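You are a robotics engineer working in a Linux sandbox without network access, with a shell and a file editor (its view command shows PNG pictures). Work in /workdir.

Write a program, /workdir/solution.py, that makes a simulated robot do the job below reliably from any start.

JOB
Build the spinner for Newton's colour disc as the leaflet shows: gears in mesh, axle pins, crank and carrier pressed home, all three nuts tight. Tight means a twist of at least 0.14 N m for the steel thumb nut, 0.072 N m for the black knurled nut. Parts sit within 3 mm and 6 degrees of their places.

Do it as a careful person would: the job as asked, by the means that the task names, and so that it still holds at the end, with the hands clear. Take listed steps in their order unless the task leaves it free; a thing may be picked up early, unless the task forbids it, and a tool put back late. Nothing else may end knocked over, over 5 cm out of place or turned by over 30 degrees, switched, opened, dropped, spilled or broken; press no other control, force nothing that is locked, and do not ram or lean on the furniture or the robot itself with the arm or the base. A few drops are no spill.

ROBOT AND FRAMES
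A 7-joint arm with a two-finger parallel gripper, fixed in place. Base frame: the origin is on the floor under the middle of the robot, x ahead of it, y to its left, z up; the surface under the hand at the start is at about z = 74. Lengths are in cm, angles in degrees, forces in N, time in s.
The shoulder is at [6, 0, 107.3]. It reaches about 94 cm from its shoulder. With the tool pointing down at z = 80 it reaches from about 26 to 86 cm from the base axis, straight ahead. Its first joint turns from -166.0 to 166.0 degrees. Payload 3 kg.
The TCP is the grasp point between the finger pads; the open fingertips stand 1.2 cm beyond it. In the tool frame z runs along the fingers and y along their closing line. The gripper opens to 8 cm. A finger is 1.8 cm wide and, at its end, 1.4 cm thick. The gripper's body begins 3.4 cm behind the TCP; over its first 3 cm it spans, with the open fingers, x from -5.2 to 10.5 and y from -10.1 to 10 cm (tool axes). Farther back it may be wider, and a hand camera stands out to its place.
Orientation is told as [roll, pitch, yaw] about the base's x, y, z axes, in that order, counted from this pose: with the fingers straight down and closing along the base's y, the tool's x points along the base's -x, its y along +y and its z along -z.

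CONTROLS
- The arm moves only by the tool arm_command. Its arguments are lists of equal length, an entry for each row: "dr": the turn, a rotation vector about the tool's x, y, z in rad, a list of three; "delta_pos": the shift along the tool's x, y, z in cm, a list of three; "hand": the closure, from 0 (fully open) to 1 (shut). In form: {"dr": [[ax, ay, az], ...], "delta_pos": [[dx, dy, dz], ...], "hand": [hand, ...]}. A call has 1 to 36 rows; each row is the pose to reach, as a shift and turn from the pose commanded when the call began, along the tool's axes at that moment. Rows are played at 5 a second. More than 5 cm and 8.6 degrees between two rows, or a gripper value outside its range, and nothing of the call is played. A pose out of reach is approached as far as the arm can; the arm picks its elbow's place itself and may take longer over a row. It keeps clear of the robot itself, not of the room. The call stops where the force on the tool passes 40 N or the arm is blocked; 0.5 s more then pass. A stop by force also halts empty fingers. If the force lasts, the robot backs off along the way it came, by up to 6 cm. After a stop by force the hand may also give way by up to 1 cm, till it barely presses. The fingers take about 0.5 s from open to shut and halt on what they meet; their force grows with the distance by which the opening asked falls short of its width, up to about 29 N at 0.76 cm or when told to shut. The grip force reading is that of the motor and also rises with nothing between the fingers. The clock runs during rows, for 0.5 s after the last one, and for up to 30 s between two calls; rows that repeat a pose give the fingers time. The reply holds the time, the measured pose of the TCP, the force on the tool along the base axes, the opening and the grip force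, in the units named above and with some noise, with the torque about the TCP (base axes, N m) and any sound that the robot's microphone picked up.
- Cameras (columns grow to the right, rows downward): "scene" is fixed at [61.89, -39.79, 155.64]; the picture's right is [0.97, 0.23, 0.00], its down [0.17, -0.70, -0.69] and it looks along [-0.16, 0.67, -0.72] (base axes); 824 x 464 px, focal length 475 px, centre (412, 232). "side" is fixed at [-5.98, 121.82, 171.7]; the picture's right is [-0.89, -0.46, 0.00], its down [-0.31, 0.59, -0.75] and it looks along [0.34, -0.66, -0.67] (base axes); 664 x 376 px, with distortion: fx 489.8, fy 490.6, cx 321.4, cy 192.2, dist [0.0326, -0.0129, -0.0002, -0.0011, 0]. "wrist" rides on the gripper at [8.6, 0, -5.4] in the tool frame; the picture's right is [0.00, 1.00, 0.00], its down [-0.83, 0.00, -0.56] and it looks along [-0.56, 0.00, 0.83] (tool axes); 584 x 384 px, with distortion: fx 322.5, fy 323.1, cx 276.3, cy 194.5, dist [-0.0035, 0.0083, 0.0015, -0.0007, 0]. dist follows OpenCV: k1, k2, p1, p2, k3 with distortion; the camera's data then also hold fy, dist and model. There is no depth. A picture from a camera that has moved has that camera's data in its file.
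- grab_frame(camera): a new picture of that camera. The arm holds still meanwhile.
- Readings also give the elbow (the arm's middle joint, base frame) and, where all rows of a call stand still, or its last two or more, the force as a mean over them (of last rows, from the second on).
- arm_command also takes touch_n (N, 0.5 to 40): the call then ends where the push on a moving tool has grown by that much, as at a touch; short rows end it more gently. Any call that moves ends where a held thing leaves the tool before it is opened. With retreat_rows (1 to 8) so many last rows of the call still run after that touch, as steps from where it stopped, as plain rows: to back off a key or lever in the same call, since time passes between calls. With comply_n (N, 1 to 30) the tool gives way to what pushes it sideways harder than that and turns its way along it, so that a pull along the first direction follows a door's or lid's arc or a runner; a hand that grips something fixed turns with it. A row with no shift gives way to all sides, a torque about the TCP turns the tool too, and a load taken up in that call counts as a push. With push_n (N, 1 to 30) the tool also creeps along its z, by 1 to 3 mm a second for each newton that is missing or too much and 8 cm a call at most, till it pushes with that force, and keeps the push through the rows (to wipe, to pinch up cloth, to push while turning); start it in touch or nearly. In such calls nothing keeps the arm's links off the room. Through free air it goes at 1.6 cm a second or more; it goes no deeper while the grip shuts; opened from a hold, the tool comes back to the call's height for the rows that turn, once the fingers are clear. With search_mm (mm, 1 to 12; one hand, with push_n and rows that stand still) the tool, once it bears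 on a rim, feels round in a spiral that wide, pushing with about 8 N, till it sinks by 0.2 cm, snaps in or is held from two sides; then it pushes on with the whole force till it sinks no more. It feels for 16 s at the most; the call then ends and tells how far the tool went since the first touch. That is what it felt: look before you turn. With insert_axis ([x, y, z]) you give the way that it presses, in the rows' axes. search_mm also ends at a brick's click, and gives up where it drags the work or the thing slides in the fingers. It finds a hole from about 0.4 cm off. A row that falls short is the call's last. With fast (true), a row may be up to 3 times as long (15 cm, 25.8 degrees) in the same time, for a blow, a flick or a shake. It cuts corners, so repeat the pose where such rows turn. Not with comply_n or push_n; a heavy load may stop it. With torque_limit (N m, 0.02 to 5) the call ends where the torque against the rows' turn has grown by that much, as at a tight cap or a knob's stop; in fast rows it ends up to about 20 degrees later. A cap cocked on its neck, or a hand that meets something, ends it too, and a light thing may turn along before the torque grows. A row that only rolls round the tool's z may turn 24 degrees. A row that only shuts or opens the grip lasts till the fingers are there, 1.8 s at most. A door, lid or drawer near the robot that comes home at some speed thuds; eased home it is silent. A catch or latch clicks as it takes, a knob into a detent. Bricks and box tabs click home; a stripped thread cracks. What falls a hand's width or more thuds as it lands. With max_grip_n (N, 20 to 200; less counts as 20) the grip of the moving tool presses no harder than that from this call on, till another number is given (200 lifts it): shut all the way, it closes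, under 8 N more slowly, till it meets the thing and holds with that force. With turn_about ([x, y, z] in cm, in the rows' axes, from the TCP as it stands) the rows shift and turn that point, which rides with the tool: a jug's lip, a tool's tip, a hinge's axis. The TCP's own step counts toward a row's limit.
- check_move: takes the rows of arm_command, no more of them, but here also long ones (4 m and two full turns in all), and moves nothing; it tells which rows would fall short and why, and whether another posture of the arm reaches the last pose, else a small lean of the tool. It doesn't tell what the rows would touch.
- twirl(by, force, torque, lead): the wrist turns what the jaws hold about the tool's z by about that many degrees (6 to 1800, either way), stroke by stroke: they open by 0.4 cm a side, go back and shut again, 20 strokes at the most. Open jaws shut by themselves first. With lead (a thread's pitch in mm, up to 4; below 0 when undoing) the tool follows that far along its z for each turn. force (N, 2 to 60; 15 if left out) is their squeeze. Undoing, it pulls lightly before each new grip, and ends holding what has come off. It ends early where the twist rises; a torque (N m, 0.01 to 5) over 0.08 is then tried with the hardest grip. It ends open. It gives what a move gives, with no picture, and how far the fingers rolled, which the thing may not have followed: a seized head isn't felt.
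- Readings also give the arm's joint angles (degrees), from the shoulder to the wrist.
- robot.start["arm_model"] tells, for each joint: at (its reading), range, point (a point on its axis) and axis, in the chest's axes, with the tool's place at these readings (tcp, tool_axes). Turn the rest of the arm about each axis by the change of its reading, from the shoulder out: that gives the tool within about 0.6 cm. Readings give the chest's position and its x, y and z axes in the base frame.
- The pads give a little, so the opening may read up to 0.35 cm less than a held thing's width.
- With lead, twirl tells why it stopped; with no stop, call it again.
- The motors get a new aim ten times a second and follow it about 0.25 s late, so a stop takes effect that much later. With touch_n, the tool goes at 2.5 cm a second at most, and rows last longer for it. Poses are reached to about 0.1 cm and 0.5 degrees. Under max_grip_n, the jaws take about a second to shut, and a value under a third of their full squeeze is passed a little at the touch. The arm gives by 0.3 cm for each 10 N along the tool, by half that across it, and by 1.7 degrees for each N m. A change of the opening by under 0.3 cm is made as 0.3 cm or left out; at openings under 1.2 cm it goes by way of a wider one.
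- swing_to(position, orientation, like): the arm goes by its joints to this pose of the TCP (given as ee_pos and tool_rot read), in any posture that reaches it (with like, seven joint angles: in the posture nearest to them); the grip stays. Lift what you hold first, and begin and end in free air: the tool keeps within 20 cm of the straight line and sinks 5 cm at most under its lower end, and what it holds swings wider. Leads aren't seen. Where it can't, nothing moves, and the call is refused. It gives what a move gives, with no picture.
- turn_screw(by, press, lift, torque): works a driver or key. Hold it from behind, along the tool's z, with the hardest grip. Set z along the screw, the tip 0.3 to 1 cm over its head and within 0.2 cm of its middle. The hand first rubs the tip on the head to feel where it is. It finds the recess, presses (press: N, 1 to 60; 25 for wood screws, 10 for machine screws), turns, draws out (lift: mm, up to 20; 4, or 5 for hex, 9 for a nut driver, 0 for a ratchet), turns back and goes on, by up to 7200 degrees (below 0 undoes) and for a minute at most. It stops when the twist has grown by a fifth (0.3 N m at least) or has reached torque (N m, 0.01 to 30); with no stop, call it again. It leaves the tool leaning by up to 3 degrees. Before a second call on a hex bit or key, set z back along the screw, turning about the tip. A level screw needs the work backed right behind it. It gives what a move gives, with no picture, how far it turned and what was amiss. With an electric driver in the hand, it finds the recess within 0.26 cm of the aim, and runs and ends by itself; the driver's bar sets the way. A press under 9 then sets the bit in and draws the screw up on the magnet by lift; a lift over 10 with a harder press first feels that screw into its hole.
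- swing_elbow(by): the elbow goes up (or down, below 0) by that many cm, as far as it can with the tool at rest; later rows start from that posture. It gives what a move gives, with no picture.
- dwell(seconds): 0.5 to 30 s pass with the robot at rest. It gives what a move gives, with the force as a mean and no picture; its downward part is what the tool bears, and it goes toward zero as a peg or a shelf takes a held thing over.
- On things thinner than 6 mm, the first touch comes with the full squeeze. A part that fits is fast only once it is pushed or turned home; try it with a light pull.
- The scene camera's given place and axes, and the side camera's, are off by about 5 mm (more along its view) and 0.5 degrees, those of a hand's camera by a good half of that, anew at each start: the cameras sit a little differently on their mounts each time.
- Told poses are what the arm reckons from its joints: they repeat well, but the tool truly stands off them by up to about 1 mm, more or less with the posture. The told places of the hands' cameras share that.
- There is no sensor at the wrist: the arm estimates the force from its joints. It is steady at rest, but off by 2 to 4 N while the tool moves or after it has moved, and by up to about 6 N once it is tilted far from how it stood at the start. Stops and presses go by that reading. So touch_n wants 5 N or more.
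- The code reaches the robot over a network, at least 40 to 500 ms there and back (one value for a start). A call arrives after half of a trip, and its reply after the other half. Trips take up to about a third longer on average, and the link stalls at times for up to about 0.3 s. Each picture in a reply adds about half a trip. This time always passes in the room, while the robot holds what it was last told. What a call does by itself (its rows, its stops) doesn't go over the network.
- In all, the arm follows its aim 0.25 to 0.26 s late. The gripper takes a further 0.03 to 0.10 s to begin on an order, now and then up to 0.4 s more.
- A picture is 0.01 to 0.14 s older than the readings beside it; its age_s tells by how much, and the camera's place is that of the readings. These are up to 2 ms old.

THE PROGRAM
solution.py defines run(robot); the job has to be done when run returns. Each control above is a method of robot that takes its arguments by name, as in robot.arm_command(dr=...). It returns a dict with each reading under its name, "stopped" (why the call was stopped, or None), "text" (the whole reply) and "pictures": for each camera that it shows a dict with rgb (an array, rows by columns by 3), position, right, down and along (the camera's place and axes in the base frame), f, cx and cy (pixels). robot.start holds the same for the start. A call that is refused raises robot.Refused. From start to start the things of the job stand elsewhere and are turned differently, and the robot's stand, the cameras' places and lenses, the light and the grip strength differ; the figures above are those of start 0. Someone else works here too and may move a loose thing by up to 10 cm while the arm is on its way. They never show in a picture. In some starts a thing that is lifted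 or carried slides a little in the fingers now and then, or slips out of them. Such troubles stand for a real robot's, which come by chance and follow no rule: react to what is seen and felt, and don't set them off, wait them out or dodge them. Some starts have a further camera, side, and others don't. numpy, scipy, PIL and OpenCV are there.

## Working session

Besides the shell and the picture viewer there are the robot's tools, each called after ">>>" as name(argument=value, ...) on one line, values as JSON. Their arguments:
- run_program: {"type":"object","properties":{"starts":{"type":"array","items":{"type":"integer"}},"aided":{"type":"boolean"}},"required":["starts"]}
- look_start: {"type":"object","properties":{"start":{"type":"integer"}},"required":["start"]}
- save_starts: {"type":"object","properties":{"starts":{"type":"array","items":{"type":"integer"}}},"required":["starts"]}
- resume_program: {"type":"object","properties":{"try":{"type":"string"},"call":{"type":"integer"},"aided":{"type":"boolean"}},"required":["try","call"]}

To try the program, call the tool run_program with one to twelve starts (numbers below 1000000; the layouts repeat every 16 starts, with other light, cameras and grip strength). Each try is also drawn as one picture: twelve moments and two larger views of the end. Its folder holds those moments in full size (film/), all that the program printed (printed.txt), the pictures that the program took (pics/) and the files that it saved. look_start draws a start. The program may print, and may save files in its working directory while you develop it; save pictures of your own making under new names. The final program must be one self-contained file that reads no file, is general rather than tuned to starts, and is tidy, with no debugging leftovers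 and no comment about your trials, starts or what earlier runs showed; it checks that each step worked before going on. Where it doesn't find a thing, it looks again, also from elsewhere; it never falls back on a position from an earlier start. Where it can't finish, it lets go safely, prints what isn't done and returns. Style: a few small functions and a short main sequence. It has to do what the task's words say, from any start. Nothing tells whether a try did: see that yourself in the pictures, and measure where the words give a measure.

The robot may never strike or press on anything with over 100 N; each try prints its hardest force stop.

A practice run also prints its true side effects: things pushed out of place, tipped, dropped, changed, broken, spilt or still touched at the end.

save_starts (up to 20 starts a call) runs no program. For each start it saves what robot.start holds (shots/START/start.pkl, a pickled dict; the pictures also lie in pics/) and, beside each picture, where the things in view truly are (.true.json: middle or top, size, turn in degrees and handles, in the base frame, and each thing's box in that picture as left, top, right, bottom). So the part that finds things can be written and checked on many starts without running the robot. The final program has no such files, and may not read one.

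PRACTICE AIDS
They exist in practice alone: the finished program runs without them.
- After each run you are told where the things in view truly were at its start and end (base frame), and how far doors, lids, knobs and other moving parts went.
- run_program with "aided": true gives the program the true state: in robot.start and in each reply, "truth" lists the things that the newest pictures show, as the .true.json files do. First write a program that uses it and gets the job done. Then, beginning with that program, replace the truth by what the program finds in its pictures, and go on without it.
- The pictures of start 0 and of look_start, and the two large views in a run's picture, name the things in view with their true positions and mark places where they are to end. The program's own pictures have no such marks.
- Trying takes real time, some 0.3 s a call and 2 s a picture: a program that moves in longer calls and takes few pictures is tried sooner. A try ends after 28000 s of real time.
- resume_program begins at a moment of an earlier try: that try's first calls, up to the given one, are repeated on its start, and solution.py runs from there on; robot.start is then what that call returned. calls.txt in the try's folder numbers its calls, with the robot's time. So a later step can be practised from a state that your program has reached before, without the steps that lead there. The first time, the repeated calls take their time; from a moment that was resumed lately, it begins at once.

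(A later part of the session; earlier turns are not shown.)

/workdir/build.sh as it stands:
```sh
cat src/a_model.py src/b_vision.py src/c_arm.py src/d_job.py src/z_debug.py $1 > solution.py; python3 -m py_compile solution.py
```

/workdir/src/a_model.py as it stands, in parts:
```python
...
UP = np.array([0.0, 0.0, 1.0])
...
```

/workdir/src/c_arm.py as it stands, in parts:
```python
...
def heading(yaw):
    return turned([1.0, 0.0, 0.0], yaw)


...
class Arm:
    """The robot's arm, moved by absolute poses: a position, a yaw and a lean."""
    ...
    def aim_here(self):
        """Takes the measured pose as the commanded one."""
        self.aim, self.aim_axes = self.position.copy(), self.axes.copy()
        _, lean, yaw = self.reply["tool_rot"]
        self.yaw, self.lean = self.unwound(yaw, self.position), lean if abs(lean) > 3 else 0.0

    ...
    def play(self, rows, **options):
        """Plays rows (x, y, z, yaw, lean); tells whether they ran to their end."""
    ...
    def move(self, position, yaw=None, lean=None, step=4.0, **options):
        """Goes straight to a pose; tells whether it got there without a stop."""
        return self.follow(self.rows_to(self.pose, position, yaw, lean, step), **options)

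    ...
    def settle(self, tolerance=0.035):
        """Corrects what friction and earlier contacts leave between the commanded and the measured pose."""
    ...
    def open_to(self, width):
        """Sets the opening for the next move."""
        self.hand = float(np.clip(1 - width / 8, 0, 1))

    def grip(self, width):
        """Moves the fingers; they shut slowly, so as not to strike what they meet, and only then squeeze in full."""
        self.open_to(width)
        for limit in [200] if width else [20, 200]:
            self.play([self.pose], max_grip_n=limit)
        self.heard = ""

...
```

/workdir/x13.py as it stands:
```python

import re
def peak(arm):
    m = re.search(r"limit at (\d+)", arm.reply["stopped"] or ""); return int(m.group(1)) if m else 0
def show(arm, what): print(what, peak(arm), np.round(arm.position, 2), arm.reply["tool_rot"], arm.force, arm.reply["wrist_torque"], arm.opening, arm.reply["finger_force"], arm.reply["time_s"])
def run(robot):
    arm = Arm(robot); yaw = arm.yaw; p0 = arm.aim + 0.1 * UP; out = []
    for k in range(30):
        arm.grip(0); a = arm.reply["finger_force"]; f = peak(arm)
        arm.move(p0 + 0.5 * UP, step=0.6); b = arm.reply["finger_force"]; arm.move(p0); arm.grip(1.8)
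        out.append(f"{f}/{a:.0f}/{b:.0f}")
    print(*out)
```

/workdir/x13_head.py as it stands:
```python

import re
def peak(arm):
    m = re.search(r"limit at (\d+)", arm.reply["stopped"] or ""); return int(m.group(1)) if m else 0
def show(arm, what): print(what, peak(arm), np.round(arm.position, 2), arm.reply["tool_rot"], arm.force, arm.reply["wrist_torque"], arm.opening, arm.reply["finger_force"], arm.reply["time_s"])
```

```bash
cd /workdir; sed -n 540,768p src/d_job.py; cat src/z_debug.py; cat runs/045_start145/printed.txt; cat runs/044_start145/printed.txt | tail -30
```

```text
    """Grips a part wherever there is room; taken askew, it turns into line. Gives how it lies then."""
    arm, pose, part = bench.arm, find.pose, find.pose.part
    grips, widths, costs = [], [], []
    for (point, turn, width, cost), flip, lean in itertools.product(ways_to_hold(pose), (0, 180), (0, 20, -20)):
        x, y, z = at(find.place, point, find.floor)
        grips.append((np.r_[x, y, max(z, find.floor + FINGERTIP + 0.1)], find.place[2] + turn + flip, lean))
        widths.append(width)
        costs.append(cost + abs(lean) / 4)
    merits, own = np.zeros(len(grips)), [find.point(part.body)] * (part is CRANK_SPINDLE)
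    for width in set(widths):
        some = np.flatnonzero(np.equal(widths, width))
        merits[some] = bench.merits([grips[k] for k in some], min(width + 2, 8), part, own)
    best = best_in_reach(arm, merits - costs, grips)
    tcp, yaw, lean = grips[best]
    if part is BRIDGE and merits[best] < 0 and find.floor < TABLE_Z + 0.3:
        drag_clear(bench, find)
        raise Mishap("the bridge lay too close to something")
    LOG("  lift", f"merit {merits[best]:.0f} cost {costs[best]:.0f} turn {wrap(yaw - find.place[2], 180):.0f}")
    scoop(arm, part, tcp - 0.5 * UP * (pose.tip > 0 and tcp[2] < find.floor + 1.5), yaw, lean, widths[best])
    turn = wrap(yaw - find.place[2], 90) * (pose.period == 360)
    return Find(pose, find.floor, np.r_[tcp[:2] + turned(find.place[:2] - tcp[:2], turn), find.place[2] + turn], find.score)


def lay_out(bench, find):
    """Moves a part as it lies to a free spot, turned so that the leaning hand can come at it; the bridge goes on its blocks."""
    arm, pose, part = bench.arm, find.pose, find.pose.part
    find = lift_as_it_lies(bench, find)
    body = (find.point(part.body) - arm.position) @ arm.axes
    offset = np.r_[(arm.position - find.place)[:2], max(arm.position[2] - find.floor, FINGERTIP + 0.1)]
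    if part is BRIDGE:
        options = [Find(pose, BOARD_Z + part.bottom, bench.home_of(part)[0] + [0, 0, flip], 0) for flip in (0, 180)]
    else:
        options = bench.free_places(pose, np.arange(100, 181, 20))
    turns = [option.place[2] - find.place[2] for option in options]
    lays = [(turned(offset, turn) + [*option.place[:2], option.floor], arm.yaw + turn, arm.lean) for option, turn in zip(options, turns)]
    stages = [lays, [leaned_grip(option) for option in options]] if pose.tip else [lays]
    merits = sum(bench.merits(poses, arm.opening + 2, part) for poses in stages) + [4 * option.score for option in options]
    best = best_in_reach(arm, merits, *stages)
    goal, yaw, lean = lays[best]
    carry(bench, part, body, goal + 3 * UP, yaw, lean)
    LOG("  lay", goal, wrap(options[best].place[2] - arm.bearing(goal)), arm.opening, f"merit {merits[best]:.0f} margin {options[best].score:.1f}")
    bench.lose(part, options[best].place)
    lower(arm, goal - 1.5 * UP)
    if part in (BRIDGE, DISC):
        press(arm, 8)
    release(arm, arm.opening + 1.6)


def way_up(bench, find, least):
    """A fallen part as the leaning hand would take it from the robot's side; None if that has not got some merit."""
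    arm, pose, bearing = bench.arm, find.pose, bench.arm.bearing(find.place)
    ways = [Find(pose, find.floor, np.r_[find.place[:2], yaw], 0) for yaw in ([find.place[2]] if pose.period else bearing + np.arange(100, 181, 20))]
    merits = bench.merits([leaned_grip(way) for way in ways], pose.width + 2, pose.part)
    way = ways[merits.argmax()]
    LOG("  way up", merits.max(), wrap(way.place[2] - bearing), bench.is_level(find))
    if pose in pose.part.poses[1:] and merits.max() > least and abs(wrap(way.place[2] - bearing)) > 70 and arm.reaches([leaned_grip(way)]):
        return way
    return None


def stand_up(bench, find):
    """Takes a fallen part with the hand leaning, leans the hand over the other way and sets the part down."""
    arm, pose, part = bench.arm, find.pose, find.pose.part
    tcp, yaw, lean = leaned_grip(find)
    scoop(arm, part, tcp, yaw, lean, pose.width)
    origin = (find.point(np.zeros(3)) - arm.position) @ tool_axes(yaw, lean)
    origin[1] = bench.aside - pose.axes[1] @ pose.grips[-1]
    set_down(bench, part, tool_axes(0, lean).T @ pose.axes, origin, max(lean - pose.tip, -60))


def stands_free(bench, find):
    """Whether a part stands level and within reach, with room for the usual grip."""
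    part = find.pose.part
    tcp = grip_point(part, find.place, find.floor - part.bottom, True)
    merits = bench.merits([(tcp, yaw, 0) for yaw in grip_yaws(part, find.place[2])], part.width + 1.2, part)
    return not find.pose.tip and bench.is_level(find) and merits.max() > 4 and bench.arm.distance(tcp) < REACH


def fell_home(bench, part):
    """Whether a part that was lost near its place on the board is there."""
    home = bench.home_of(part)[0]
    if np.linalg.norm((bench.lost[part] - home)[:2]) > 15:
        return False
    view = look_at(bench.arm, home, LOOK_Z, bench.arm.bearing(home) + 44)
    if not track(bench, part.board, view):
        seek_plate(bench, part.board)
        view = look_at(bench.arm, bench.home_of(part)[0], LOOK_Z, bench.arm.bearing(home) + 44)
    score = find_face(view, part.face, BOARD_Z, bench.home_of(part)[0], part.play)[1]
    LOG("  at home?", score)
    return score > FOUND


def recover(bench, part):
    """Finds a lost part and leaves it standing at a known place."""
    if fell_home(bench, part):
        del bench.lost[part]
        return
    find, just_laid = search(bench, part), False
    for _ in range(8):
        trusted = just_laid or not bench.tries(find)
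        bench.tried.append(find)
        home, z = bench.home_of(part)
        at_home = np.linalg.norm((find.place - home)[:2]) < part.play + 0.15 and abs(find.floor - part.bottom - z) < 0.7
        if trusted and (at_home and not find.pose.tip or stands_free(bench, find)):
            del bench.lost[part]
            if not at_home:
                bench.strays[part] = (find.place, find.floor - part.bottom)
            return
        way = way_up(bench, find, 0 if just_laid else 14) if just_laid or bench.is_level(find) else None
        if way:
            stand_up(bench, way)
        else:
            lay_out(bench, find)
        bench.tried.pop()
        if part not in bench.lost:
            return
        find, just_laid = find_again(bench, part), not way
    raise Mishap(f"the {part.name} does not stay upright")


# ---------------------------------------------------------------- sliding the base and the boards

def slide(bench, plate, way):
    """Slides a plate over the table by its nearest stud or peg, with the fingers closing along the way."""
    arm = bench.arm
    x, y, width, z = min(plate.handles, key=lambda handle: arm.distance(bench.spot(plate, *handle[:2])))
    tcp = np.r_[bench.spot(plate, x, y)[:2], plate.z + z]
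    yaw = bench.best_yaw(tcp, np.degrees(np.arctan2(way[1], way[0])) + np.array([90, -90]), width + 2)
    if not track(bench, plate, look_at(arm, tcp, LOOK_Z, yaw)):
        return seek_plate(bench, plate)
    before = bench.places[plate]
    tcp[:2] = bench.spot(plate, x, y)[:2]
    take(arm, tcp, yaw, width, 2.0)
    arm.move(tcp + [*way, 0], step=0.5)
    LOG("  slid", plate.name, way, arm.position - tcp, arm.force, arm.opening, SAID(arm))
    bench.places[plate] = before + (arm.position - tcp) * [1, 1, 0]
    release(arm, width + 2)
    seek_plate(bench, plate)
    bench.slid[plate] = bench.slid.get(plate, 0) + (bench.places[plate] - before)[:2]


def bring_near(bench, plate, spots):
    """Slides a plate by the shortest free way until these spots (x, y) on it are within reach."""
    arm = bench.arm

    def farthest(way):
        return max(arm.distance(bench.spot(plate, *spot)[:2] + way) for spot in spots)

    def free(way):
        others = [at(bench.places[other], other.top) for other in PLATES if other is not plate]
        points = np.vstack(others + [at(place, ring(2, 0)[:, :3]) for place, _ in bench.strays.values()])[:, :2]
        return all(plate.gap(bench.places[plate] + [*(way * part), 0], points) > 0.8 * part for part in (0.5, 1))
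    for _ in range(4):
        if farthest(0) <= REACH:
            return
        inward = arm.bearing(bench.places[plate]) + 180
        ways = (length * heading(inward + turn)[:2] for length in np.arange(1.5, 22, 0.5) for turn in (0, 15, -15, 30, -30, 45, -45, 60, -60))
        way = next((way for way in ways if farthest(way) < REACH - 1.5 and free(way)), None)
        if way is None:
            break
        slide(bench, plate, way)
    raise Trouble(f"the {plate.name} could not be brought within reach")


def put_back(bench):
    for plate in (GEAR_BOARD, NUT_BOARD):
        for _ in range(3):
            if np.linalg.norm(bench.slid.get(plate, 0)) > 3:
                slide(bench, plate, -bench.slid[plate])


# ---------------------------------------------------------------- fetching a part

def grip_yaws(part, yaw):
    """The hand's yaws at which a part that is turned so can be gripped."""
    return yaw + np.arange(0, 360, {BRIDGE: 180, CRANK: 180, BLUE_GEAR: 30, YELLOW_GEAR: 30}.get(part, 15))


def grip_point(part, place, z, on_floor):
    return np.r_[place[:2], z + max(part.grip_z, (part.bottom + FINGERTIP + 0.1) * on_floor)]


def locate(bench, part):
    """Looks at a loose part from above, and searches for it if need be; gives its exact place and height."""
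    arm, misses = bench.arm, 0
    for _ in range(8):
        if part in bench.lost:
            recover(bench, part)
        at_home = bench.at_home(part)
        if at_home and arm.distance(bench.where(part)[0]) > REACH:
            bring_near(bench, part.board, [p.home for p in PARTS if p.board is part.board and bench.at_home(p)])
        place, z = bench.where(part)
        yaw = bench.best_yaw(np.r_[place[:2], z + part.grip_z], grip_yaws(part, place[2]), part.width + 1.2, part)
        view = look_at(arm, place, max(LOOK_Z, z + 11), yaw + 90 * (misses % 2) * np.sign(wrap(arm.bearing(place) + 44 - yaw)))
        if at_home and not track(bench, part.board, view):
            seek_plate(bench, part.board)
            continue
        place, z = bench.where(part)
        found, score = find_face(view.behind([] if at_home else bench.bodies(part)), part.face, z, place, part.play if at_home else 1.2)
        LOG(" ", part.name, "seen", found - place, f"{score:.2f} yaw {arm.yaw - arm.bearing(place):.0f}")
        if score > (FAINT if misses % 2 else FOUND):
            return found if part.face.period else np.r_[found[:2], place[2]], z
        misses += 1
        if misses % 2 == 0:
            bench.lose(part, place)
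    raise Trouble(f"the {part.name} was not found")


def take_stock(bench):
    """Looks over both boards, and finds the parts that are missing from them."""
    for board in (NUT_BOARD, GEAR_BOARD):
        view = look_at(bench.arm, bench.spot(board, 0, -8), CARRY_Z + 2)
        if not track(bench, board, view):
            seek_plate(bench, board)
        for part in PARTS:
            place, z = bench.where(part)
            if part.board is board and part.home[1] < 0 and bench.arm.distance(place) < REACH:
                score = match_face([view], part.face, z, place, 0.4, yaws_of(part.face, place[2], 15))[1]
                LOG("  stock", part.name, score)
                if score < TRACE:
                    locate(bench, part)


def mesh_yaw(bench, part):
    """The turn at which a gear's tooth points into a gap of the pinion that it is to mesh with."""
    mate, face = MATES[part]
    view = look_at(bench.arm, bench.seat_of(mate)[0], LOOK_Z, bench.arm.yaw)
    seat, z = bench.seat_of(mate)
    found, _ = find_face(view, face, z, seat, 0.4)


np.set_printoptions(precision=2, suppress=True, linewidth=200)
import pickle as _pk, base64 as _b64
_LOG = open("log.txt", "w")
_N = [0]
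def LOG(*a):
    print(*[round(x, 2) if isinstance(x, float) else x for x in a], file=_LOG, flush=True)
def SAID(arm):
    skip = ('time_s','ee_pos','tool_rot','wrist_force','wrist_torque','opening','finger_force','joint angles','elbow',"joints allow a turn about the tool's z of",'chest position','chest axes','stops so far','mean force','mean torque')
    t = " | ".join(l for l in arm.reply["text"].split("\n") if l.split(":")[0] not in skip)
    for a, b in (("the force on the tool changed by as much as was asked; the commanded pose now lies on the row's line, as far along as the tool got", "touch"), ("; the commanded pose is now the measured one", " [meas]"), ("the tool went since the first touch", "went"), ("stopped in row", "stop")):
        t = t.replace(a, b)
    return f"#{_N[0]} t={arm.reply['time_s']} {t}"
def TRUTH(bench, part):
    names = {"spacer": "orange spacer", "blue gear": "blue double gear", "yellow gear": "yellow double gear", "bridge": "bridge bar", "bush": "flanged bush", "thumb nut": "steel thumb nut", "crank": "red crank"}
    things = bench.arm.reply.get("truth") or getattr(bench.robot, "last_truth", None) or []
    things = things.get("things", []) if isinstance(things, dict) else things
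    return " TRUE " + " ".join(f"{t['centre']} tilt {t['tilt']}" for t in things if names.get(part.name, part.name) in t["name"]) if things else ""
Hold.__repr__ = lambda s: f"hold({s.offset},{s.below:.2f},{s.turn:.1f})"
class _Counted:
    def __init__(s, r): s._r = r; s.start = r.start; s.Refused = r.Refused; s.last_truth = None
    def __getattr__(s, k):
        f = getattr(s._r, k)
        def call(**kw):
            _N[0] += 1
            out = f(**kw)
            if k == "grab_frame": s.last_truth = out.get("truth")
            return out
        return call
def _enc(x):
    if isinstance(x, Part): return ("P", PARTS.index(x)) if x in PARTS else ("N", x.name)
    if isinstance(x, Plate): return ("L", PLATES.index(x))
    if isinstance(x, dict): return {_enc(k): _enc(v) for k, v in x.items()}
    if isinstance(x, list): return [_enc(v) for v in x]
    if isinstance(x, Hold): return ("H", _enc(dict(x.__dict__)))
    return x
def _dec(x):
    if isinstance(x, tuple) and len(x) == 2 and isinstance(x[0], str) and x[0] == "P": return PARTS[x[1]]
    if isinstance(x, tuple) and len(x) == 2 and isinstance(x[0], str) and x[0] == "H": return Hold(**_dec(x[1]))
    if isinstance(x, tuple) and len(x) == 2 and isinstance(x[0], str) and x[0] == "L": return PLATES[x[1]]
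    if isinstance(x, dict): return {_dec(k): _dec(v) for k, v in x.items()}
    if isinstance(x, list): return [_dec(v) for v in x]
    return x
def MARK(bench, name):
    st = dict(n=_N[0], bench={k: _enc(v) for k, v in bench.__dict__.items() if k not in ("robot", "arm", "views", "tried")},
              arm={k: v for k, v in bench.arm.__dict__.items() if k not in ("robot", "reply")})
    _pk.dump(st, open(f"state_{_N[0]:04d}.pkl", "wb"))
    LOG(f"== {name} #{_N[0]} t={bench.arm.reply['time_s']}")
def RESTORE(robot, blob):
    st = _pk.loads(_b64.b64decode(blob))
    _N[0] = st["n"]
    bench = Bench.__new__(Bench); arm = Arm.__new__(Arm)
    bench.robot = arm.robot = _Counted(robot); bench.arm = arm
    bench.__dict__.update({k: _dec(v) for k, v in st["bench"].items()}); arm.__dict__.update(st["arm"])
    arm.reply = robot.start
    return bench
_run, _fit = run, fit
def fit(bench, part):
    MARK(bench, part.name)
    return _fit(bench, part)
def run(robot):
    try:
        _run(_Counted(robot))
    except Exception:
        import traceback; LOG(traceback.format_exc()[-1500:]); print("CRASH")
_read = Arm.read
def read(self, reply):
    _read(self, reply)
    if "limit at" in (reply["stopped"] or "") or "blocked" in (reply["stopped"] or ""):
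        import inspect as _i
        LOG("  FORCESTOP", [f.function for f in _i.stack(0)[2:8]], self.position, SAID(self))
Arm.read = read
0/33/33 0/33/33 0/33/33 0/33/33 0/33/33 0/33/33 0/33/33 0/33/33 0/33/33 0/33/33 0/33/33 0/33/33 0/33/33 0/34/33 0/33/33 0/33/33 0/33/33 0/33/33 0/33/33 0/33/33 0/33/33 0/33/33 0/33/33 0/33/33 0/33/33 0/33/33 0/33/33 0/22/21 0/33/33 0/33/33
raised 0 [76.74 35.17 79.7 ] [0.0, -0.1, 71.6] [0.2 1.3 2.4] [-0.22, 0.01, 0.09] 1.8 0.3 932.8
plain 0 [76.81 35.14 79.69] [0.3, 0.2, 71.6] [2.2 0.8 3.4] [-0.18, -0.03, 0.12] 0.53 33.5 933.8
(200, -0.05) 0/6/33 0/6/32 0/7/32 0/6/33 0/5/33 0/8/33 0/7/33 0/4/33 0/1/33 0/2/34 0/2/33 0/0/33 0/1/33 0/2/33 0/1/33 0/2/33 0/2/33 0/1/33 0/-2/33 0/2/33
(200, 0.2) 0/3/33 0/3/32 0/3/33 0/3/33 0/5/33 0/4/33 40/4/3 0/2/32 0/1/33 0/2/33 0/2/33 0/1/33 0/1/33 0/2/33 0/2/33 0/1/33 0/1/33 0/1/33 0/2/33 0/1/33
(20, -0.05) 0/5/33 0/5/20 0/5/32 0/6/33 0/7/33 0/7/33 0/1/33 0/2/33 0/1/33 0/1/21 0/1/21 0/1/33 0/2/33 0/1/33 0/2/33 0/2/33 0/1/33 0/2/33 0/1/33 0/2/33
```

```bash
cd /workdir; cat x13_head.py > x13.py; cat >> x13.py <<'E'
def run(robot):
    arm = Arm(robot); yaw = arm.yaw; p0 = arm.aim + 0.1 * UP; out = []
    arm.move(p0)
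    for k in range(70):
        arm.open_to(0); t = arm.reply["time_s"]
        arm.play([arm.pose], max_grip_n=20); seq = [(arm.reply["finger_force"], arm.opening, round(arm.reply["time_s"] - t, 1))]
        for j in range(5):
            t = arm.reply["time_s"]
            arm.play([arm.pose], max_grip_n=200); seq.append((arm.reply["finger_force"], arm.opening, round(arm.reply["time_s"] - t, 1)))
            if seq[-1][0] > 26: break
            if j == 0: print(arm.reply["text"])
        if len(seq) > 2 or k < 3: print(k, seq)
        arm.grip(1.8)
E
sh build.sh x13.py
```

```text
(no output)
```

>>> resume_program(try="032_start145", call=384)

```text
start 145: the program ran to its end; ended at 1149 s after 211 calls; force stops 0; side effects: sp flange is still touched; picture: runs/046_start145/film.png
truly, at the start (base frame, cm): spinner base middle [56.6, 41.0, 78.6], turned -121.0 degrees; pillar middle [67.8, 24.1, 78.5], turned -123.0 degrees; flanged bush middle [77.8, 17.5, 76.9], turned -123.0 degrees; pillar middle [72.8, 20.8, 78.5], turned -123.0 degrees; flanged bush middle [82.9, 14.2, 76.9], turned -123.0 degrees; orange spacer middle [26.1, 54.4, 76.7], turned -131.0 degrees; crank spindle middle [22.8, 67.3, 79.1], turned -41.0 degrees; disc spindle middle [31.0, 50.1, 79.1], turned -41.0 degrees; blue double gear middle [35.5, 56.1, 77.9], turned -41.0 degrees; yellow double gear middle [29.8, 62.5, 77.9], turned -41.0 degrees; bridge bar middle [36.8, 70.3, 77.5], turned -41.0 degrees; colour disc middle [86.0, 25.3, 77.8], turned -123.0 degrees; axle pin middle [17.1, 62.4, 78.0], turned -131.0 degrees; steel thumb nut middle [64.2, 18.7, 76.9], turned -123.0 degrees; axle pin middle [21.6, 58.4, 78.0], turned -131.0 degrees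; steel thumb nut middle [69.3, 15.4, 76.9], turned -123.0 degrees
truly, at the end (base frame, cm): spinner base middle [56.5, 41.1, 78.6], turned -121.0 degrees; pillar middle [50.9, 31.6, 79.0], turned -106.0 degrees; flanged bush middle [53.4, 35.9, 82.0], turned -121.0 degrees; pillar middle [62.2, 50.5, 79.0], turned -106.0 degrees; crank spindle middle [59.6, 46.3, 79.7], turned -106.0 degrees; disc spindle middle [53.4, 35.9, 79.6], turned -88.0 degrees; blue double gear middle [55.5, 39.3, 78.8], turned -85.0 degrees; yellow double gear middle [57.5, 42.8, 79.8], turned -96.0 degrees; bridge bar middle [56.6, 41.1, 81.6], turned -121.0 degrees; colour disc middle [85.9, 25.4, 77.8], turned -123.0 degrees; steel thumb nut middle [50.8, 31.6, 82.6], turned -132.0 degrees; steel thumb nut middle [62.2, 50.5, 82.6], turned -135.0 degrees; red crank middle [60.6, 47.8, 85.2], turned -121.0 degrees; disc carrier middle [76.6, 35.1, 78.5], turned -121.0 degrees; black knurled nut middle [76.8, 10.5, 76.9], turned -123.0 degrees; disc board middle [77.5, 22.6, 76.0], turned -33.0 degrees
0 [(17.8, 3.25, 2.3), (32.4, 3.22, 1.3)]
1 [(20.4, 3.25, 0.8), (31.7, 3.22, 1.3)]
2 [(20.5, 3.25, 0.8), (32.5, 3.22, 0.7)]
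```

```bash
cd /workdir; grep -n "CARRIER" -A3 src/a_model.py | head -40; head -8 runs/046_start145/calls.txt; sed -n 380,392p runs/032_start145/calls.txt; grep -n "BOARD_Z\|TABLE_Z\|FINGERTIP" src/a_model.py | head
```

```text
237:CARRIER = Part("carrier", NUT_BOARD, (-7.5, 10), round_face(2.2, 1.7, 0, 0.6, WHITE),
238-               [(0, 0.9, 0, 1.6), (0, 1.7, 1.6, 2.2), (0, 0.3, 2.2, 4.7)], 0.55, 3.65, (SPINDLE_X, 6.2), 1.4)
239-DISC = Part("colour disc", NUT_BOARD, (5.5, 7), disc_face(2.18), [(0, 5, 1.0, 1.3), (0, 1.15, 1.3, 2.2)],
240-            2.3, 2.65, (SPINDLE_X, 7.4), 2.5)
--
244:         CRANK, CARRIER, DISC, BLACK_NUT]
245-MATES = {BLUE_GEAR: (DISC_SPINDLE, DISC_SPINDLE.face), YELLOW_GEAR: (BLUE_GEAR, gear_face(12, 2.7, 0, BLUE)),
246-         CRANK_SPINDLE: (YELLOW_GEAR, gear_face(12, 2.7, 0, YELLOW))}
247-# how parts come to rest after a fall: the angle by which they are tipped over, and where along the axis they are gripped then
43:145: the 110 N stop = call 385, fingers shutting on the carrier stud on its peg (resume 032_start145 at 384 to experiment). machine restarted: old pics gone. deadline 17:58
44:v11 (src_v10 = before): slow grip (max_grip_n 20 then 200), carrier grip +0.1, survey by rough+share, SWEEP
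1 5.3 s arm_command
2 5.4 s grab_frame
3 8.7 s arm_command
4 8.8 s grab_frame
5 12.0 s arm_command
6 12.1 s grab_frame
7 18.5 s arm_command
8 18.6 s grab_frame
380 925.9 s grab_frame
381 928.0 s arm_command
382 930.4 s arm_command
383 931.2 s arm_command
384 932.0 s arm_command
385 932.9 s arm_command
386 934.3 s arm_command
387 937.8 s arm_command
388 937.8 s grab_frame
389 939.6 s arm_command
390 941.2 s arm_command
391 942.0 s arm_command
392 942.8 s arm_command
18:TABLE_Z = 74.0
19:BOARD_Z = TABLE_Z + 2.2
20:BASE_Z = TABLE_Z + 2.7
21:FINGERTIP = 1.25            # beyond the TCP
167:GEAR_BOARD = Plate("gear board", (13, 14), BOARD_Z, WOOD, [(0, -2, 2.4, 1.45)])
168:NUT_BOARD = Plate("nut board", (12.5, 14), BOARD_Z, WOOD, [(-3, -4, 0.5, 1.45)])
```

View /workdir/runs/046_start145/film.png

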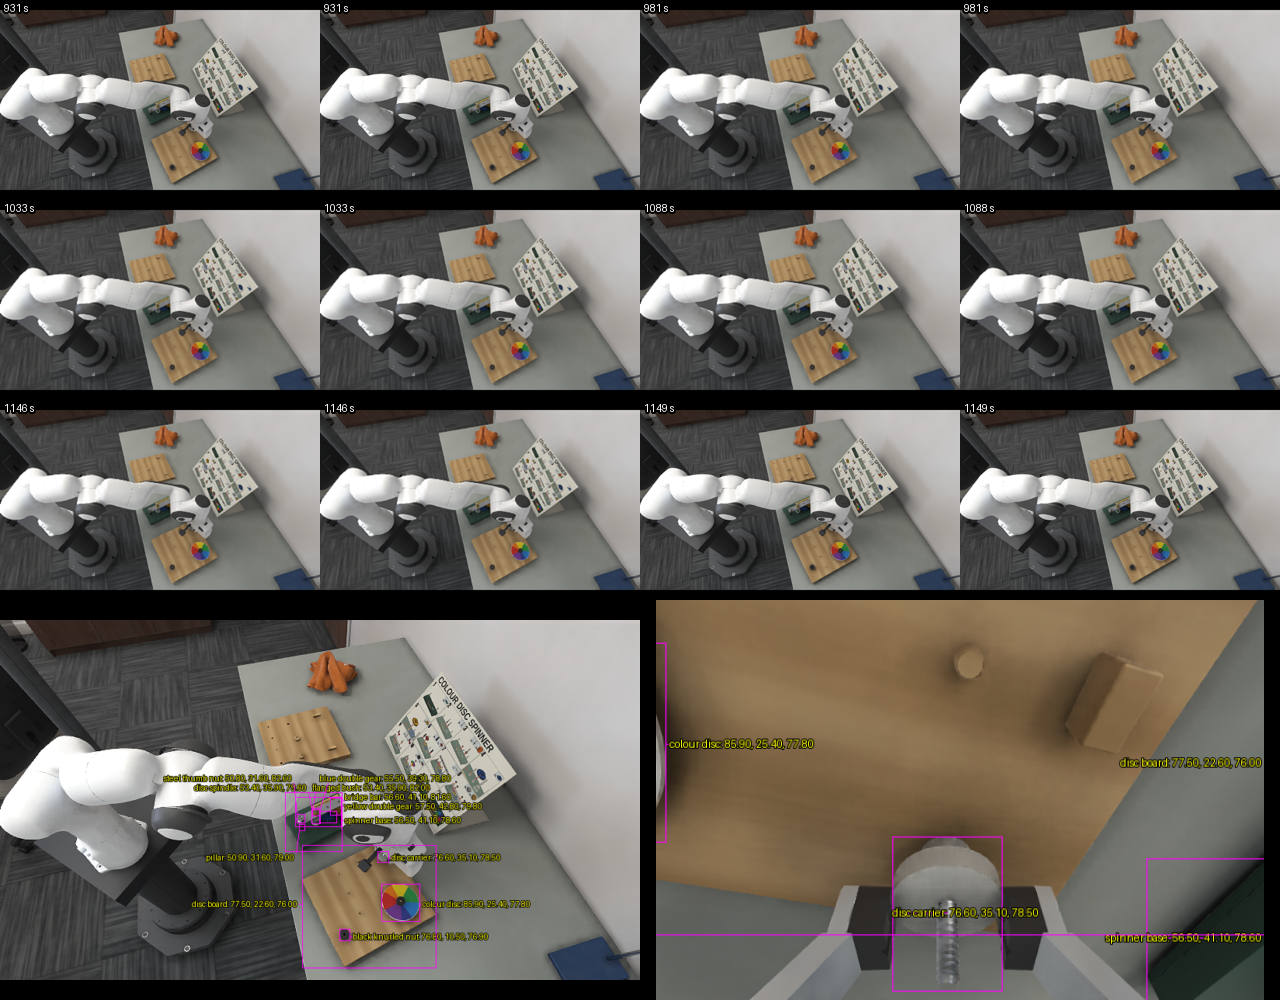

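```bash
cd /workdir; cat x13_head.py > x13.py; cat >> x13.py <<'E'
def run(robot):
    arm = Arm(robot); yaw = arm.yaw; p0 = np.r_[arm.aim[:2], 79.95]; out = []
    arm.open_to(1.8); arm.move(p0); show(arm, "up")
    for k in range(70):
        arm.open_to(0); t = arm.reply["time_s"]
        arm.play([arm.pose], max_grip_n=20); seq = [(peak(arm), arm.reply["finger_force"], arm.opening, round(arm.reply["time_s"] - t, 1))]
        for j in range(5):
            t = arm.reply["time_s"]
            arm.play([arm.pose], max_grip_n=200); seq.append((arm.reply["finger_force"], arm.opening, round(arm.reply["time_s"] - t, 1)))
            if seq[-1][0] > 26: break
            if j == 0: print(arm.reply["text"])
        if len(seq) > 2 or k < 3 or seq[0][0]: print(k, seq)
        arm.grip(1.8)
E
sh build.sh x13.py
```

```text
(no output)
```

>>> resume_program(try="032_start145", call=384)

```text
start 145: the program ran to its end; ended at 1236 s after 259 calls; force stops 1, the hardest at 40 N; side effects: none; picture: runs/047_start145/film.png
truly, at the start (base frame, cm): spinner base middle [56.6, 41.0, 78.6], turned -121.0 degrees; pillar middle [67.8, 24.1, 78.5], turned -123.0 degrees; flanged bush middle [77.8, 17.5, 76.9], turned -123.0 degrees; pillar middle [72.8, 20.8, 78.5], turned -123.0 degrees; flanged bush middle [82.9, 14.2, 76.9], turned -123.0 degrees; orange spacer middle [26.1, 54.4, 76.7], turned -131.0 degrees; crank spindle middle [22.8, 67.3, 79.1], turned -41.0 degrees; disc spindle middle [31.0, 50.1, 79.1], turned -41.0 degrees; blue double gear middle [35.5, 56.1, 77.9], turned -41.0 degrees; yellow double gear middle [29.8, 62.5, 77.9], turned -41.0 degrees; bridge bar middle [36.8, 70.3, 77.5], turned -41.0 degrees; colour disc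 middle [86.0, 25.3, 77.8], turned -123.0 degrees; axle pin middle [17.1, 62.4, 78.0], turned -131.0 degrees; steel thumb nut middle [64.2, 18.7, 76.9], turned -123.0 degrees; axle pin middle [21.6, 58.4, 78.0], turned -131.0 degrees; steel thumb nut middle [69.3, 15.4, 76.9], turned -123.0 degrees
truly, at the end (base frame, cm): spinner base middle [56.5, 41.1, 78.6], turned -121.0 degrees; pillar middle [50.9, 31.6, 79.0], turned -106.0 degrees; flanged bush middle [53.4, 35.9, 82.0], turned -121.0 degrees; pillar middle [62.2, 50.5, 79.0], turned -106.0 degrees; crank spindle middle [59.6, 46.3, 79.7], turned -106.0 degrees; disc spindle middle [53.4, 35.9, 79.6], turned -88.0 degrees; blue double gear middle [55.5, 39.3, 78.8], turned -85.0 degrees; yellow double gear middle [57.5, 42.8, 79.8], turned -96.0 degrees; bridge bar middle [56.6, 41.1, 81.6], turned -121.0 degrees; colour disc middle [86.1, 25.4, 77.8], turned -123.0 degrees; steel thumb nut middle [50.8, 31.6, 82.6], turned -132.0 degrees; steel thumb nut middle [62.2, 50.5, 82.6], turned -135.0 degrees; red crank middle [60.6, 47.8, 85.2], turned -121.0 degrees; disc carrier middle [76.8, 35.0, 78.5], turned -124.0 degrees; black knurled nut middle [76.8, 10.4, 76.9], turned -123.0 degrees; disc board middle [77.6, 22.5, 76.0], turned -33.0 degrees
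 0.53, 0.8), (21.5, 0.53, 0.7), (21.0, 0.53, 0.8), (21.4, 0.53, 0.8), (21.3, 0.53, 0.8)]
time_s: 1142.2
ee_pos: [76.8, 35.14, 79.71]
tool_rot: [0.0, -0.1, 71.6]
wrist_force: [1.9, 0.3, 1.2]
mean force: [1.87, 0.19, 1.3]
wrist_torque: [0.0, 0.2, 0.09]
opening: 0.53
finger_force: 21.8
joint angles: [21.5, 69.0, 9.8, 49.3, -10.3, 62.3, -41.8]
elbow: [35.58, 13.18, 111.01]
joints allow a turn about the tool's z of: [170.0, -170.0]
chest position: [0.0, 0.01, 107.3]
chest axes: [[1.0, 0.0, 0.0], [0.0, 1.0, 0.0], [0.0, 0.0, 1.0]]
stops so far: 2, the hardest at 46 N
48 [(0, 21.4, 0.53, 1.4), (21.8, 0.53, 0.7), (20.6, 0.53, 0.8), (21.4, 0.53, 0.8), (21.1, 0.53, 0.8), (21.3, 0.53, 0.8)]
time_s: 1156.1
ee_pos: [76.8, 35.14, 79.72]
tool_rot: [0.0, -0.1, 71.6]
wrist_force: [2.5, 0.7, 1.4]
mean force: [2.48, 0.65, 1.39]
wrist_torque: [-0.11, 0.26, 0.05]
opening: 0.53
finger_force: 21.6
joint angles: [21.5, 69.0, 9.8, 49.3, -10.3, 62.3, -41.8]
elbow: [35.58, 13.18, 111.01]
joints allow a turn about the tool's z of: [170.0, -170.0]
chest position: [0.0, 0.01, 107.3]
chest axes: [[1.0, 0.0, 0.0], [0.0, 1.0, 0.0], [0.0, 0.0, 1.0]]
stops so far: 2, the hardest at 46 N
51 [(0, 21.7, 0.53, 1.3), (21.6, 0.53, 0.8), (21.3, 0.53, 0.8), (21.3, 0.53, 0.8), (21.5, 0.53, 0.8), (21.3, 0.53, 0.7)]
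time_s: 1186.9
ee_pos: [76.81, 35.13, 79.74]
tool_rot: [0.0, -0.1, 71.6]
wrist_force: [1.8, 0.8, 1.2]
mean force: [1.71, 0.86, 1.01]
wrist_torque: [-0.12, 0.24, 0.09]
opening: 0.53
finger_force: 21.2
joint angles: [21.5, 69.0, 9.8, 49.3, -10.3, 62.3, -41.8]
elbow: [35.58, 13.18, 111.01]
joints allow a turn about the tool's z of: [170.0, -170.0]
chest position: [0.0, 0.01, 107.3]
chest axes: [[1.0, 0.0, 0.0], [0.0, 1.0, 0.0], [0.0, 0.0, 1.0]]
stops so far: 2, the hardest at 46 N
58 [(0, 21.4, 0.53, 1.3), (21.2, 0.53, 0.8), (21.2, 0.53, 0.8), (21.7, 0.53, 0.8), (21.1, 0.53, 0.7), (21.8, 0.53, 0.8)]
time_s: 1228.0
ee_pos: [76.82, 35.13, 79.74]
tool_rot: [-0.1, -0.1, 71.6]
wrist_force: [1.6, 0.9, 1.1]
mean force: [1.52, 0.94, 1.07]
wrist_torque: [-0.11, 0.22, 0.09]
opening: 0.53
finger_force: 21.4
joint angles: [21.5, 69.0, 9.8, 49.3, -10.3, 62.3, -41.8]
elbow: [35.58, 13.18, 111.01]
joints allow a turn about the tool's z of: [170.0, -170.0]
chest position: [0.0, 0.01, 107.3]
chest axes: [[1.0, 0.0, 0.0], [0.0, 1.0, 0.0], [0.0, 0.0, 1.0]]
stops so far: 2, the hardest at 46 N
68 [(0, 21.7, 0.53, 1.2), (21.4, 0.53, 0.8), (21.0, 0.53, 0.8), (21.6, 0.53, 0.7), (21.2, 0.53, 0.8), (21.0, 0.53, 0.8)]
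```

```bash
cd /workdir; grep -E "^[0-9]+ \[|^up|^ee_pos" runs/047_start145/printed.txt
```

```text
up 0 [76.73 35.16 79.7 ] [0.1, -0.1, 71.6] [0.7 1.6 0.8] [-0.21, 0.01, 0.09] 1.8 0.0 932.8
0 [(0, 20.3, 0.53, 1.9), (33.1, 0.53, 1.3)]
ee_pos: [76.81, 35.15, 79.7]
1 [(0, 20.0, 0.53, 1.4), (20.0, 0.53, 0.8), (19.4, 0.53, 0.8), (19.5, 0.53, 0.8), (19.9, 0.53, 0.8), (19.8, 0.53, 0.8)]
ee_pos: [76.82, 35.16, 79.72]
2 [(0, 20.7, 0.53, 1.4), (20.3, 0.53, 0.8), (19.9, 0.53, 0.8), (20.8, 0.53, 0.8), (19.9, 0.53, 0.8), (20.2, 0.53, 0.7)]
8 [(40, 15.3, 0.53, 1.1), (33.2, 0.53, 1.3)]
ee_pos: [76.83, 35.15, 79.71]
12 [(0, 21.4, 0.53, 1.2), (21.5, 0.53, 0.8), (21.3, 0.53, 0.7), (21.5, 0.53, 0.8), (20.9, 0.53, 0.8), (20.9, 0.53, 0.8)]
ee_pos: [76.84, 35.16, 79.71]
15 [(0, 21.1, 0.53, 1.2), (21.1, 0.53, 0.8), (21.6, 0.53, 0.7), (20.9, 0.53, 0.8), (22.1, 0.53, 0.8), (21.7, 0.53, 0.8)]
ee_pos: [76.86, 35.16, 79.71]
23 [(0, 21.4, 0.53, 1.4), (21.2, 0.53, 0.8), (21.0, 0.53, 0.8), (21.4, 0.53, 0.8), (21.0, 0.53, 0.8), (21.2, 0.53, 0.7)]
ee_pos: [76.79, 35.1, 79.71]
37 [(0, 20.8, 0.53, 1.2), (21.0, 0.53, 0.8), (21.1, 0.53, 0.7), (20.9, 0.53, 0.8), (21.3, 0.53, 0.8), (21.3, 0.53, 0.9)]
ee_pos: [76.79, 35.1, 79.71]
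38 [(0, 21.0, 0.53, 1.2), (21.0, 0.53, 0.8), (21.2, 0.53, 0.8), (20.8, 0.53, 0.7), (21.1, 0.53, 0.8), (21.3, 0.53, 0.8)]
ee_pos: [76.79, 35.12, 79.73]
43 [(0, 20.9, 0.53, 1.4), (21.3, 0.53, 0.8), (21.5, 0.53, 0.7), (21.0, 0.53, 0.8), (21.4, 0.53, 0.8), (21.3, 0.53, 0.8)]
ee_pos: [76.8, 35.14, 79.71]
48 [(0, 21.4, 0.53, 1.4), (21.8, 0.53, 0.7), (20.6, 0.53, 0.8), (21.4, 0.53, 0.8), (21.1, 0.53, 0.8), (21.3, 0.53, 0.8)]
ee_pos: [76.8, 35.14, 79.72]
51 [(0, 21.7, 0.53, 1.3), (21.6, 0.53, 0.8), (21.3, 0.53, 0.8), (21.3, 0.53, 0.8), (21.5, 0.53, 0.8), (21.3, 0.53, 0.7)]
ee_pos: [76.81, 35.13, 79.74]
58 [(0, 21.4, 0.53, 1.3), (21.2, 0.53, 0.8), (21.2, 0.53, 0.8), (21.7, 0.53, 0.8), (21.1, 0.53, 0.7), (21.8, 0.53, 0.8)]
ee_pos: [76.82, 35.13, 79.74]
68 [(0, 21.7, 0.53, 1.2), (21.4, 0.53, 0.8), (21.0, 0.53, 0.8), (21.6, 0.53, 0.7), (21.2, 0.53, 0.8), (21.0, 0.53, 0.8)]
```

```bash
cd /workdir; cat x13_head.py > x13.py; cat >> x13.py <<'E'
def run(robot):
    arm = Arm(robot); show(arm, "start"); print(robot.start["text"]); arm.open_to(1.8)
    for k in range(8):
        arm.move(arm.aim + 0.1 * UP); show(arm, f"aim {arm.aim[2]:.2f}")
    arm.aim_here()
    for k in range(10):
        arm.move(arm.aim - 0.1 * UP); show(arm, f"aim {arm.aim[2]:.2f}")
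E
sh build.sh x13.py; for r in 034 035 036 037 038; do echo == $r; head -c 900 runs/${r}_start145/printed.txt; done
```

```text
== 034
['time_s: 1233.0', 'ee_pos: [53.47, 36.08, 88.04]', 'tool_rot: [-0.2, -0.1, -147.2]', 'wrist_force: [2.4, 0.3, 1.0]', 'mean force: [2.18, 0.29, 0.92]', 'opening: 2.42', 'finger_force: 33.0', 'joint angles: [-3.6, 31.1, 42.5, 115.8, -29.6, 44.3, -156.1]', 'stops so far: 2, the hardest at 110 N'] ['stopped', 'text', 'time_s', 'ee_pos', 'tool_rot', 'wrist_force', 'mean force', 'wrist_torque', 'opening', 'finger_force', 'joint angles', 'elbow', "joints allow a turn about the tool's z of", 'chest position', 'chest axes', 'stops so far', 'pictures', 'arm_model']
== 035
[] ['stopped', 'text', 'time_s', 'ee_pos', 'tool_rot', 'wrist_force', 'wrist_torque', 'opening', 'finger_force', 'joint angles', 'elbow', 'chest position', 'chest axes', 'stops so far', 'taken', 'pictures', 'arm_model']
== 036
[] ['stopped', 'text', 'time_s', 'ee_pos', 'tool_rot', 'wrist_force', 'wrist_torque', 'opening', 'finger_force', 'joint angles', 'elbow', 'chest position', 'chest axes', 'stops so far', 'taken', 'pictures', 'arm_model']
== 037
{'stopped': "stopped in row 6: the force on the tool changed by as much as was asked; the commanded pose now lies on the row's line, as far along as the tool got", 'time_s': 946.2, 'ee_pos': [53.47, 36.23, 87.82], 'tool_rot': [0.1, 0.0, 88.7], 'wrist_force': [3.3, -0.2, 1.3], 'wrist_torque': [0.0, 0.2, 0.04], 'opening': 0.53, 'joint angles': [19.4, 24.8, 18.4, 116.8, -11.8, 40.1, -43.5], 'stops so far': '2, the hardest at 110 N'}
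== 038
{'stopped': None, 'time_s': 920.5, 'ee_pos': [59.72, 46.38, 93.61], 'tool_rot': [0.5, 0.2, 58.4], 'wrist_force': [1.6, -0.4, 0.7], 'wrist_torque': [0.03, 0.11, 0.11], 'opening': 8.0, 'joint angles': [31.2, 37.1, 12.1, 85.6, -8.0, 58.5, -13.3], 'stops so far': '1, the hardest at 46 N'}
```

>>> resume_program(try="032_start145", call=384)

```text
start 145: the program ran to its end; ended at 946 s after 18 calls; force stops 0; side effects: sp flange is still touched; picture: runs/048_start145/film.png
truly, at the start (base frame, cm): spinner base middle [56.6, 41.0, 78.6], turned -121.0 degrees; pillar middle [67.8, 24.1, 78.5], turned -123.0 degrees; flanged bush middle [77.8, 17.5, 76.9], turned -123.0 degrees; pillar middle [72.8, 20.8, 78.5], turned -123.0 degrees; flanged bush middle [82.9, 14.2, 76.9], turned -123.0 degrees; orange spacer middle [26.1, 54.4, 76.7], turned -131.0 degrees; crank spindle middle [22.8, 67.3, 79.1], turned -41.0 degrees; disc spindle middle [31.0, 50.1, 79.1], turned -41.0 degrees; blue double gear middle [35.5, 56.1, 77.9], turned -41.0 degrees; yellow double gear middle [29.8, 62.5, 77.9], turned -41.0 degrees; bridge bar middle [36.8, 70.3, 77.5], turned -41.0 degrees; colour disc middle [86.0, 25.3, 77.8], turned -123.0 degrees; axle pin middle [17.1, 62.4, 78.0], turned -131.0 degrees; steel thumb nut middle [64.2, 18.7, 76.9], turned -123.0 degrees; axle pin middle [21.6, 58.4, 78.0], turned -131.0 degrees; steel thumb nut middle [69.3, 15.4, 76.9], turned -123.0 degrees
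truly, at the end (base frame, cm): spinner base middle [56.5, 41.1, 78.6], turned -121.0 degrees; pillar middle [50.9, 31.6, 79.0], turned -106.0 degrees; flanged bush middle [53.4, 35.9, 82.0], turned -121.0 degrees; pillar middle [62.2, 50.5, 79.0], turned -106.0 degrees; crank spindle middle [59.6, 46.3, 79.7], turned -106.0 degrees; disc spindle middle [53.4, 35.9, 79.6], turned -88.0 degrees; blue double gear middle [55.5, 39.3, 78.8], turned -85.0 degrees; yellow double gear middle [57.5, 42.8, 79.8], turned -96.0 degrees; bridge bar middle [56.6, 41.1, 81.6], turned -121.0 degrees; colour disc middle [86.0, 25.4, 77.8], turned -123.0 degrees; steel thumb nut middle [50.8, 31.6, 82.6], turned -132.0 degrees; steel thumb nut middle [62.2, 50.5, 82.6], turned -135.0 degrees; red crank middle [60.6, 47.8, 85.2], turned -121.0 degrees; disc carrier middle [76.8, 35.1, 78.5], turned -123.0 degrees; black knurled nut middle [76.8, 10.5, 76.9], turned -123.0 degrees; disc board middle [77.5, 22.6, 76.0], turned -33.0 degrees
start 0 [76.81 35.14 79.72] [-0.1, -0.2, 71.5] [0.8 0.9 4.5] [-0.24, -0.07, 0.09] 1.8 0.5 932.0
time_s: 932.0
ee_pos: [76.81, 35.14, 79.72]
tool_rot: [-0.1, -0.2, 71.5]
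wrist_force: [0.8, 0.9, 4.5]
wrist_torque: [-0.24, -0.07, 0.09]
opening: 1.8
finger_force: 0.5
joint angles: [21.5, 69.0, 9.9, 49.3, -10.3, 62.1, -41.7]
elbow: [35.69, 13.21, 111.0]
joints allow a turn about the tool's z of: [170.0, -170.0]
chest position: [-0.01, -0.0, 107.3]
chest axes: [[1.0, 0.0, 0.0001], [0.0, 1.0, 0.0001], [-0.0001, -0.0001, 1.0]]
stops so far: 1, the hardest at 46 N
aim 79.82 0 [76.8  35.17 79.72] [0.0, -0.1, 71.5] [-0.8  1.6  2.7] [-0.29, -0.01, 0.07] 1.8 0.0 932.9
aim 79.92 0 [76.78 35.14 79.72] [0.3, 0.2, 71.6] [1.  2.2 2.2] [-0.34, 0.01, 0.09] 1.8 0.2 933.8
aim 80.02 0 [76.77 35.14 79.73] [0.3, 0.2, 71.6] [0.9 2.5 1.2] [-0.31, 0.01, 0.11] 1.8 0.3 934.5
aim 80.12 0 [76.76 35.15 79.82] [0.4, 0.2, 71.6] [0.6 2.1 0.4] [-0.27, 0.02, 0.07] 1.8 0.1 935.3
aim 80.22 0 [76.76 35.15 79.93] [0.3, 0.2, 71.6] [0.7 1.7 0. ] [-0.27, 0.02, 0.03] 1.8 0.1 936.1
aim 80.32 0 [76.77 35.12 80.03] [0.3, 0.2, 71.6] [ 0.9  1.4 -0.2] [-0.23, 0.01, 0.05] 1.8 0.0 936.9
aim 80.42 0 [76.78 35.16 80.13] [0.3, 0.2, 71.6] [ 0.9  1.  -0.2] [-0.2, 0.01, 0.07] 1.8 0.1 937.7
aim 80.52 0 [76.78 35.14 80.22] [0.3, 0.2, 71.6] [ 1.1  1.  -0.1] [-0.17, 0.03, 0.03] 1.8 0.1 938.5
aim 80.12 0 [76.75 35.11 80.06] [0.0, -0.1, 71.6] [1.1 1.3 0.7] [-0.2, 0.04, 0.04] 1.8 0.0 939.2
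aim 80.02 0 [76.74 35.1  80.01] [0.0, -0.1, 71.6] [1.3 1.7 1. ] [-0.24, 0.05, 0.11] 1.8 0.1 940.0
aim 79.92 0 [76.78 35.14 79.91] [0.0, -0.1, 71.6] [0.9 2.  1.1] [-0.27, 0.0, 0.14] 1.8 0.1 940.8
aim 79.82 0 [76.75 35.13 79.81] [0.0, -0.1, 71.6] [0.6 1.2 1.4] [-0.22, -0.04, 0.12] 1.8 0.1 941.6
aim 79.72 0 [76.75 35.12 79.72] [0.0, -0.1, 71.6] [0.9 1.3 1.2] [-0.21, -0.01, 0.16] 1.8 0.0 942.4
aim 79.62 0 [76.76 35.13 79.71] [0.0, -0.2, 71.6] [0.8 1.1 3.1] [-0.2, -0.04, 0.16] 1.8 0.0 943.2
aim 79.52 0 [76.77 35.13 79.71] [0.0, -0.2, 71.6] [0.  0.6 5.3] [-0.21, 0.0, 0.12] 1.8 0.1 944.0
aim 79.42 0 [76.8  35.15 79.71] [-0.1, -0.2, 71.5] [-0.4  0.5  6.3] [-0.23, 0.02, 0.14] 1.8 0.1 944.8
aim 79.32 0 [76.82 35.15 79.69] [-0.1, -0.2, 71.5] [-0.3  0.4  6.4] [-0.21, 0.03, 0.12] 1.8 0.1 945.5
aim 79.22 0 [76.84 35.16 79.69] [-0.1, -0.2, 71.5] [-2.2  0.   9.1] [-0.26, 0.02, 0.11] 1.8 0.1 946.3
```

```bash
cd /workdir; cat x13_head.py > x13.py; cat >> x13.py <<'E'
def run(robot):
    arm = Arm(robot); p = arm.aim.copy(); yaw = arm.yaw; arm.open_to(1.8); rng = np.random.default_rng(0)
    for name, z, n in (("clear", 79.9, 100), ("bearing", 79.42, 100), ("clear", 79.9, 60)):
        out = []
        for k in range(n):
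            if k == 0 or out[-1]:
                arm.move(arm.aim + 0.8 * UP); arm.aim_here(); arm.move(np.r_[p[:2], 80.4], yaw); arm.settle()
            arm.move(np.r_[p[:2], z] + rng.uniform(-0.12, 0.12) * heading(yaw + 90))
            arm.open_to(0); arm.play([arm.pose]); out.append(peak(arm))
            if k == 0: show(arm, name)
            arm.open_to(1.8); arm.play([arm.pose])
        print(name, n, [f for f in out if f])
E
sh build.sh x13.py
```

```text
(no output)
```

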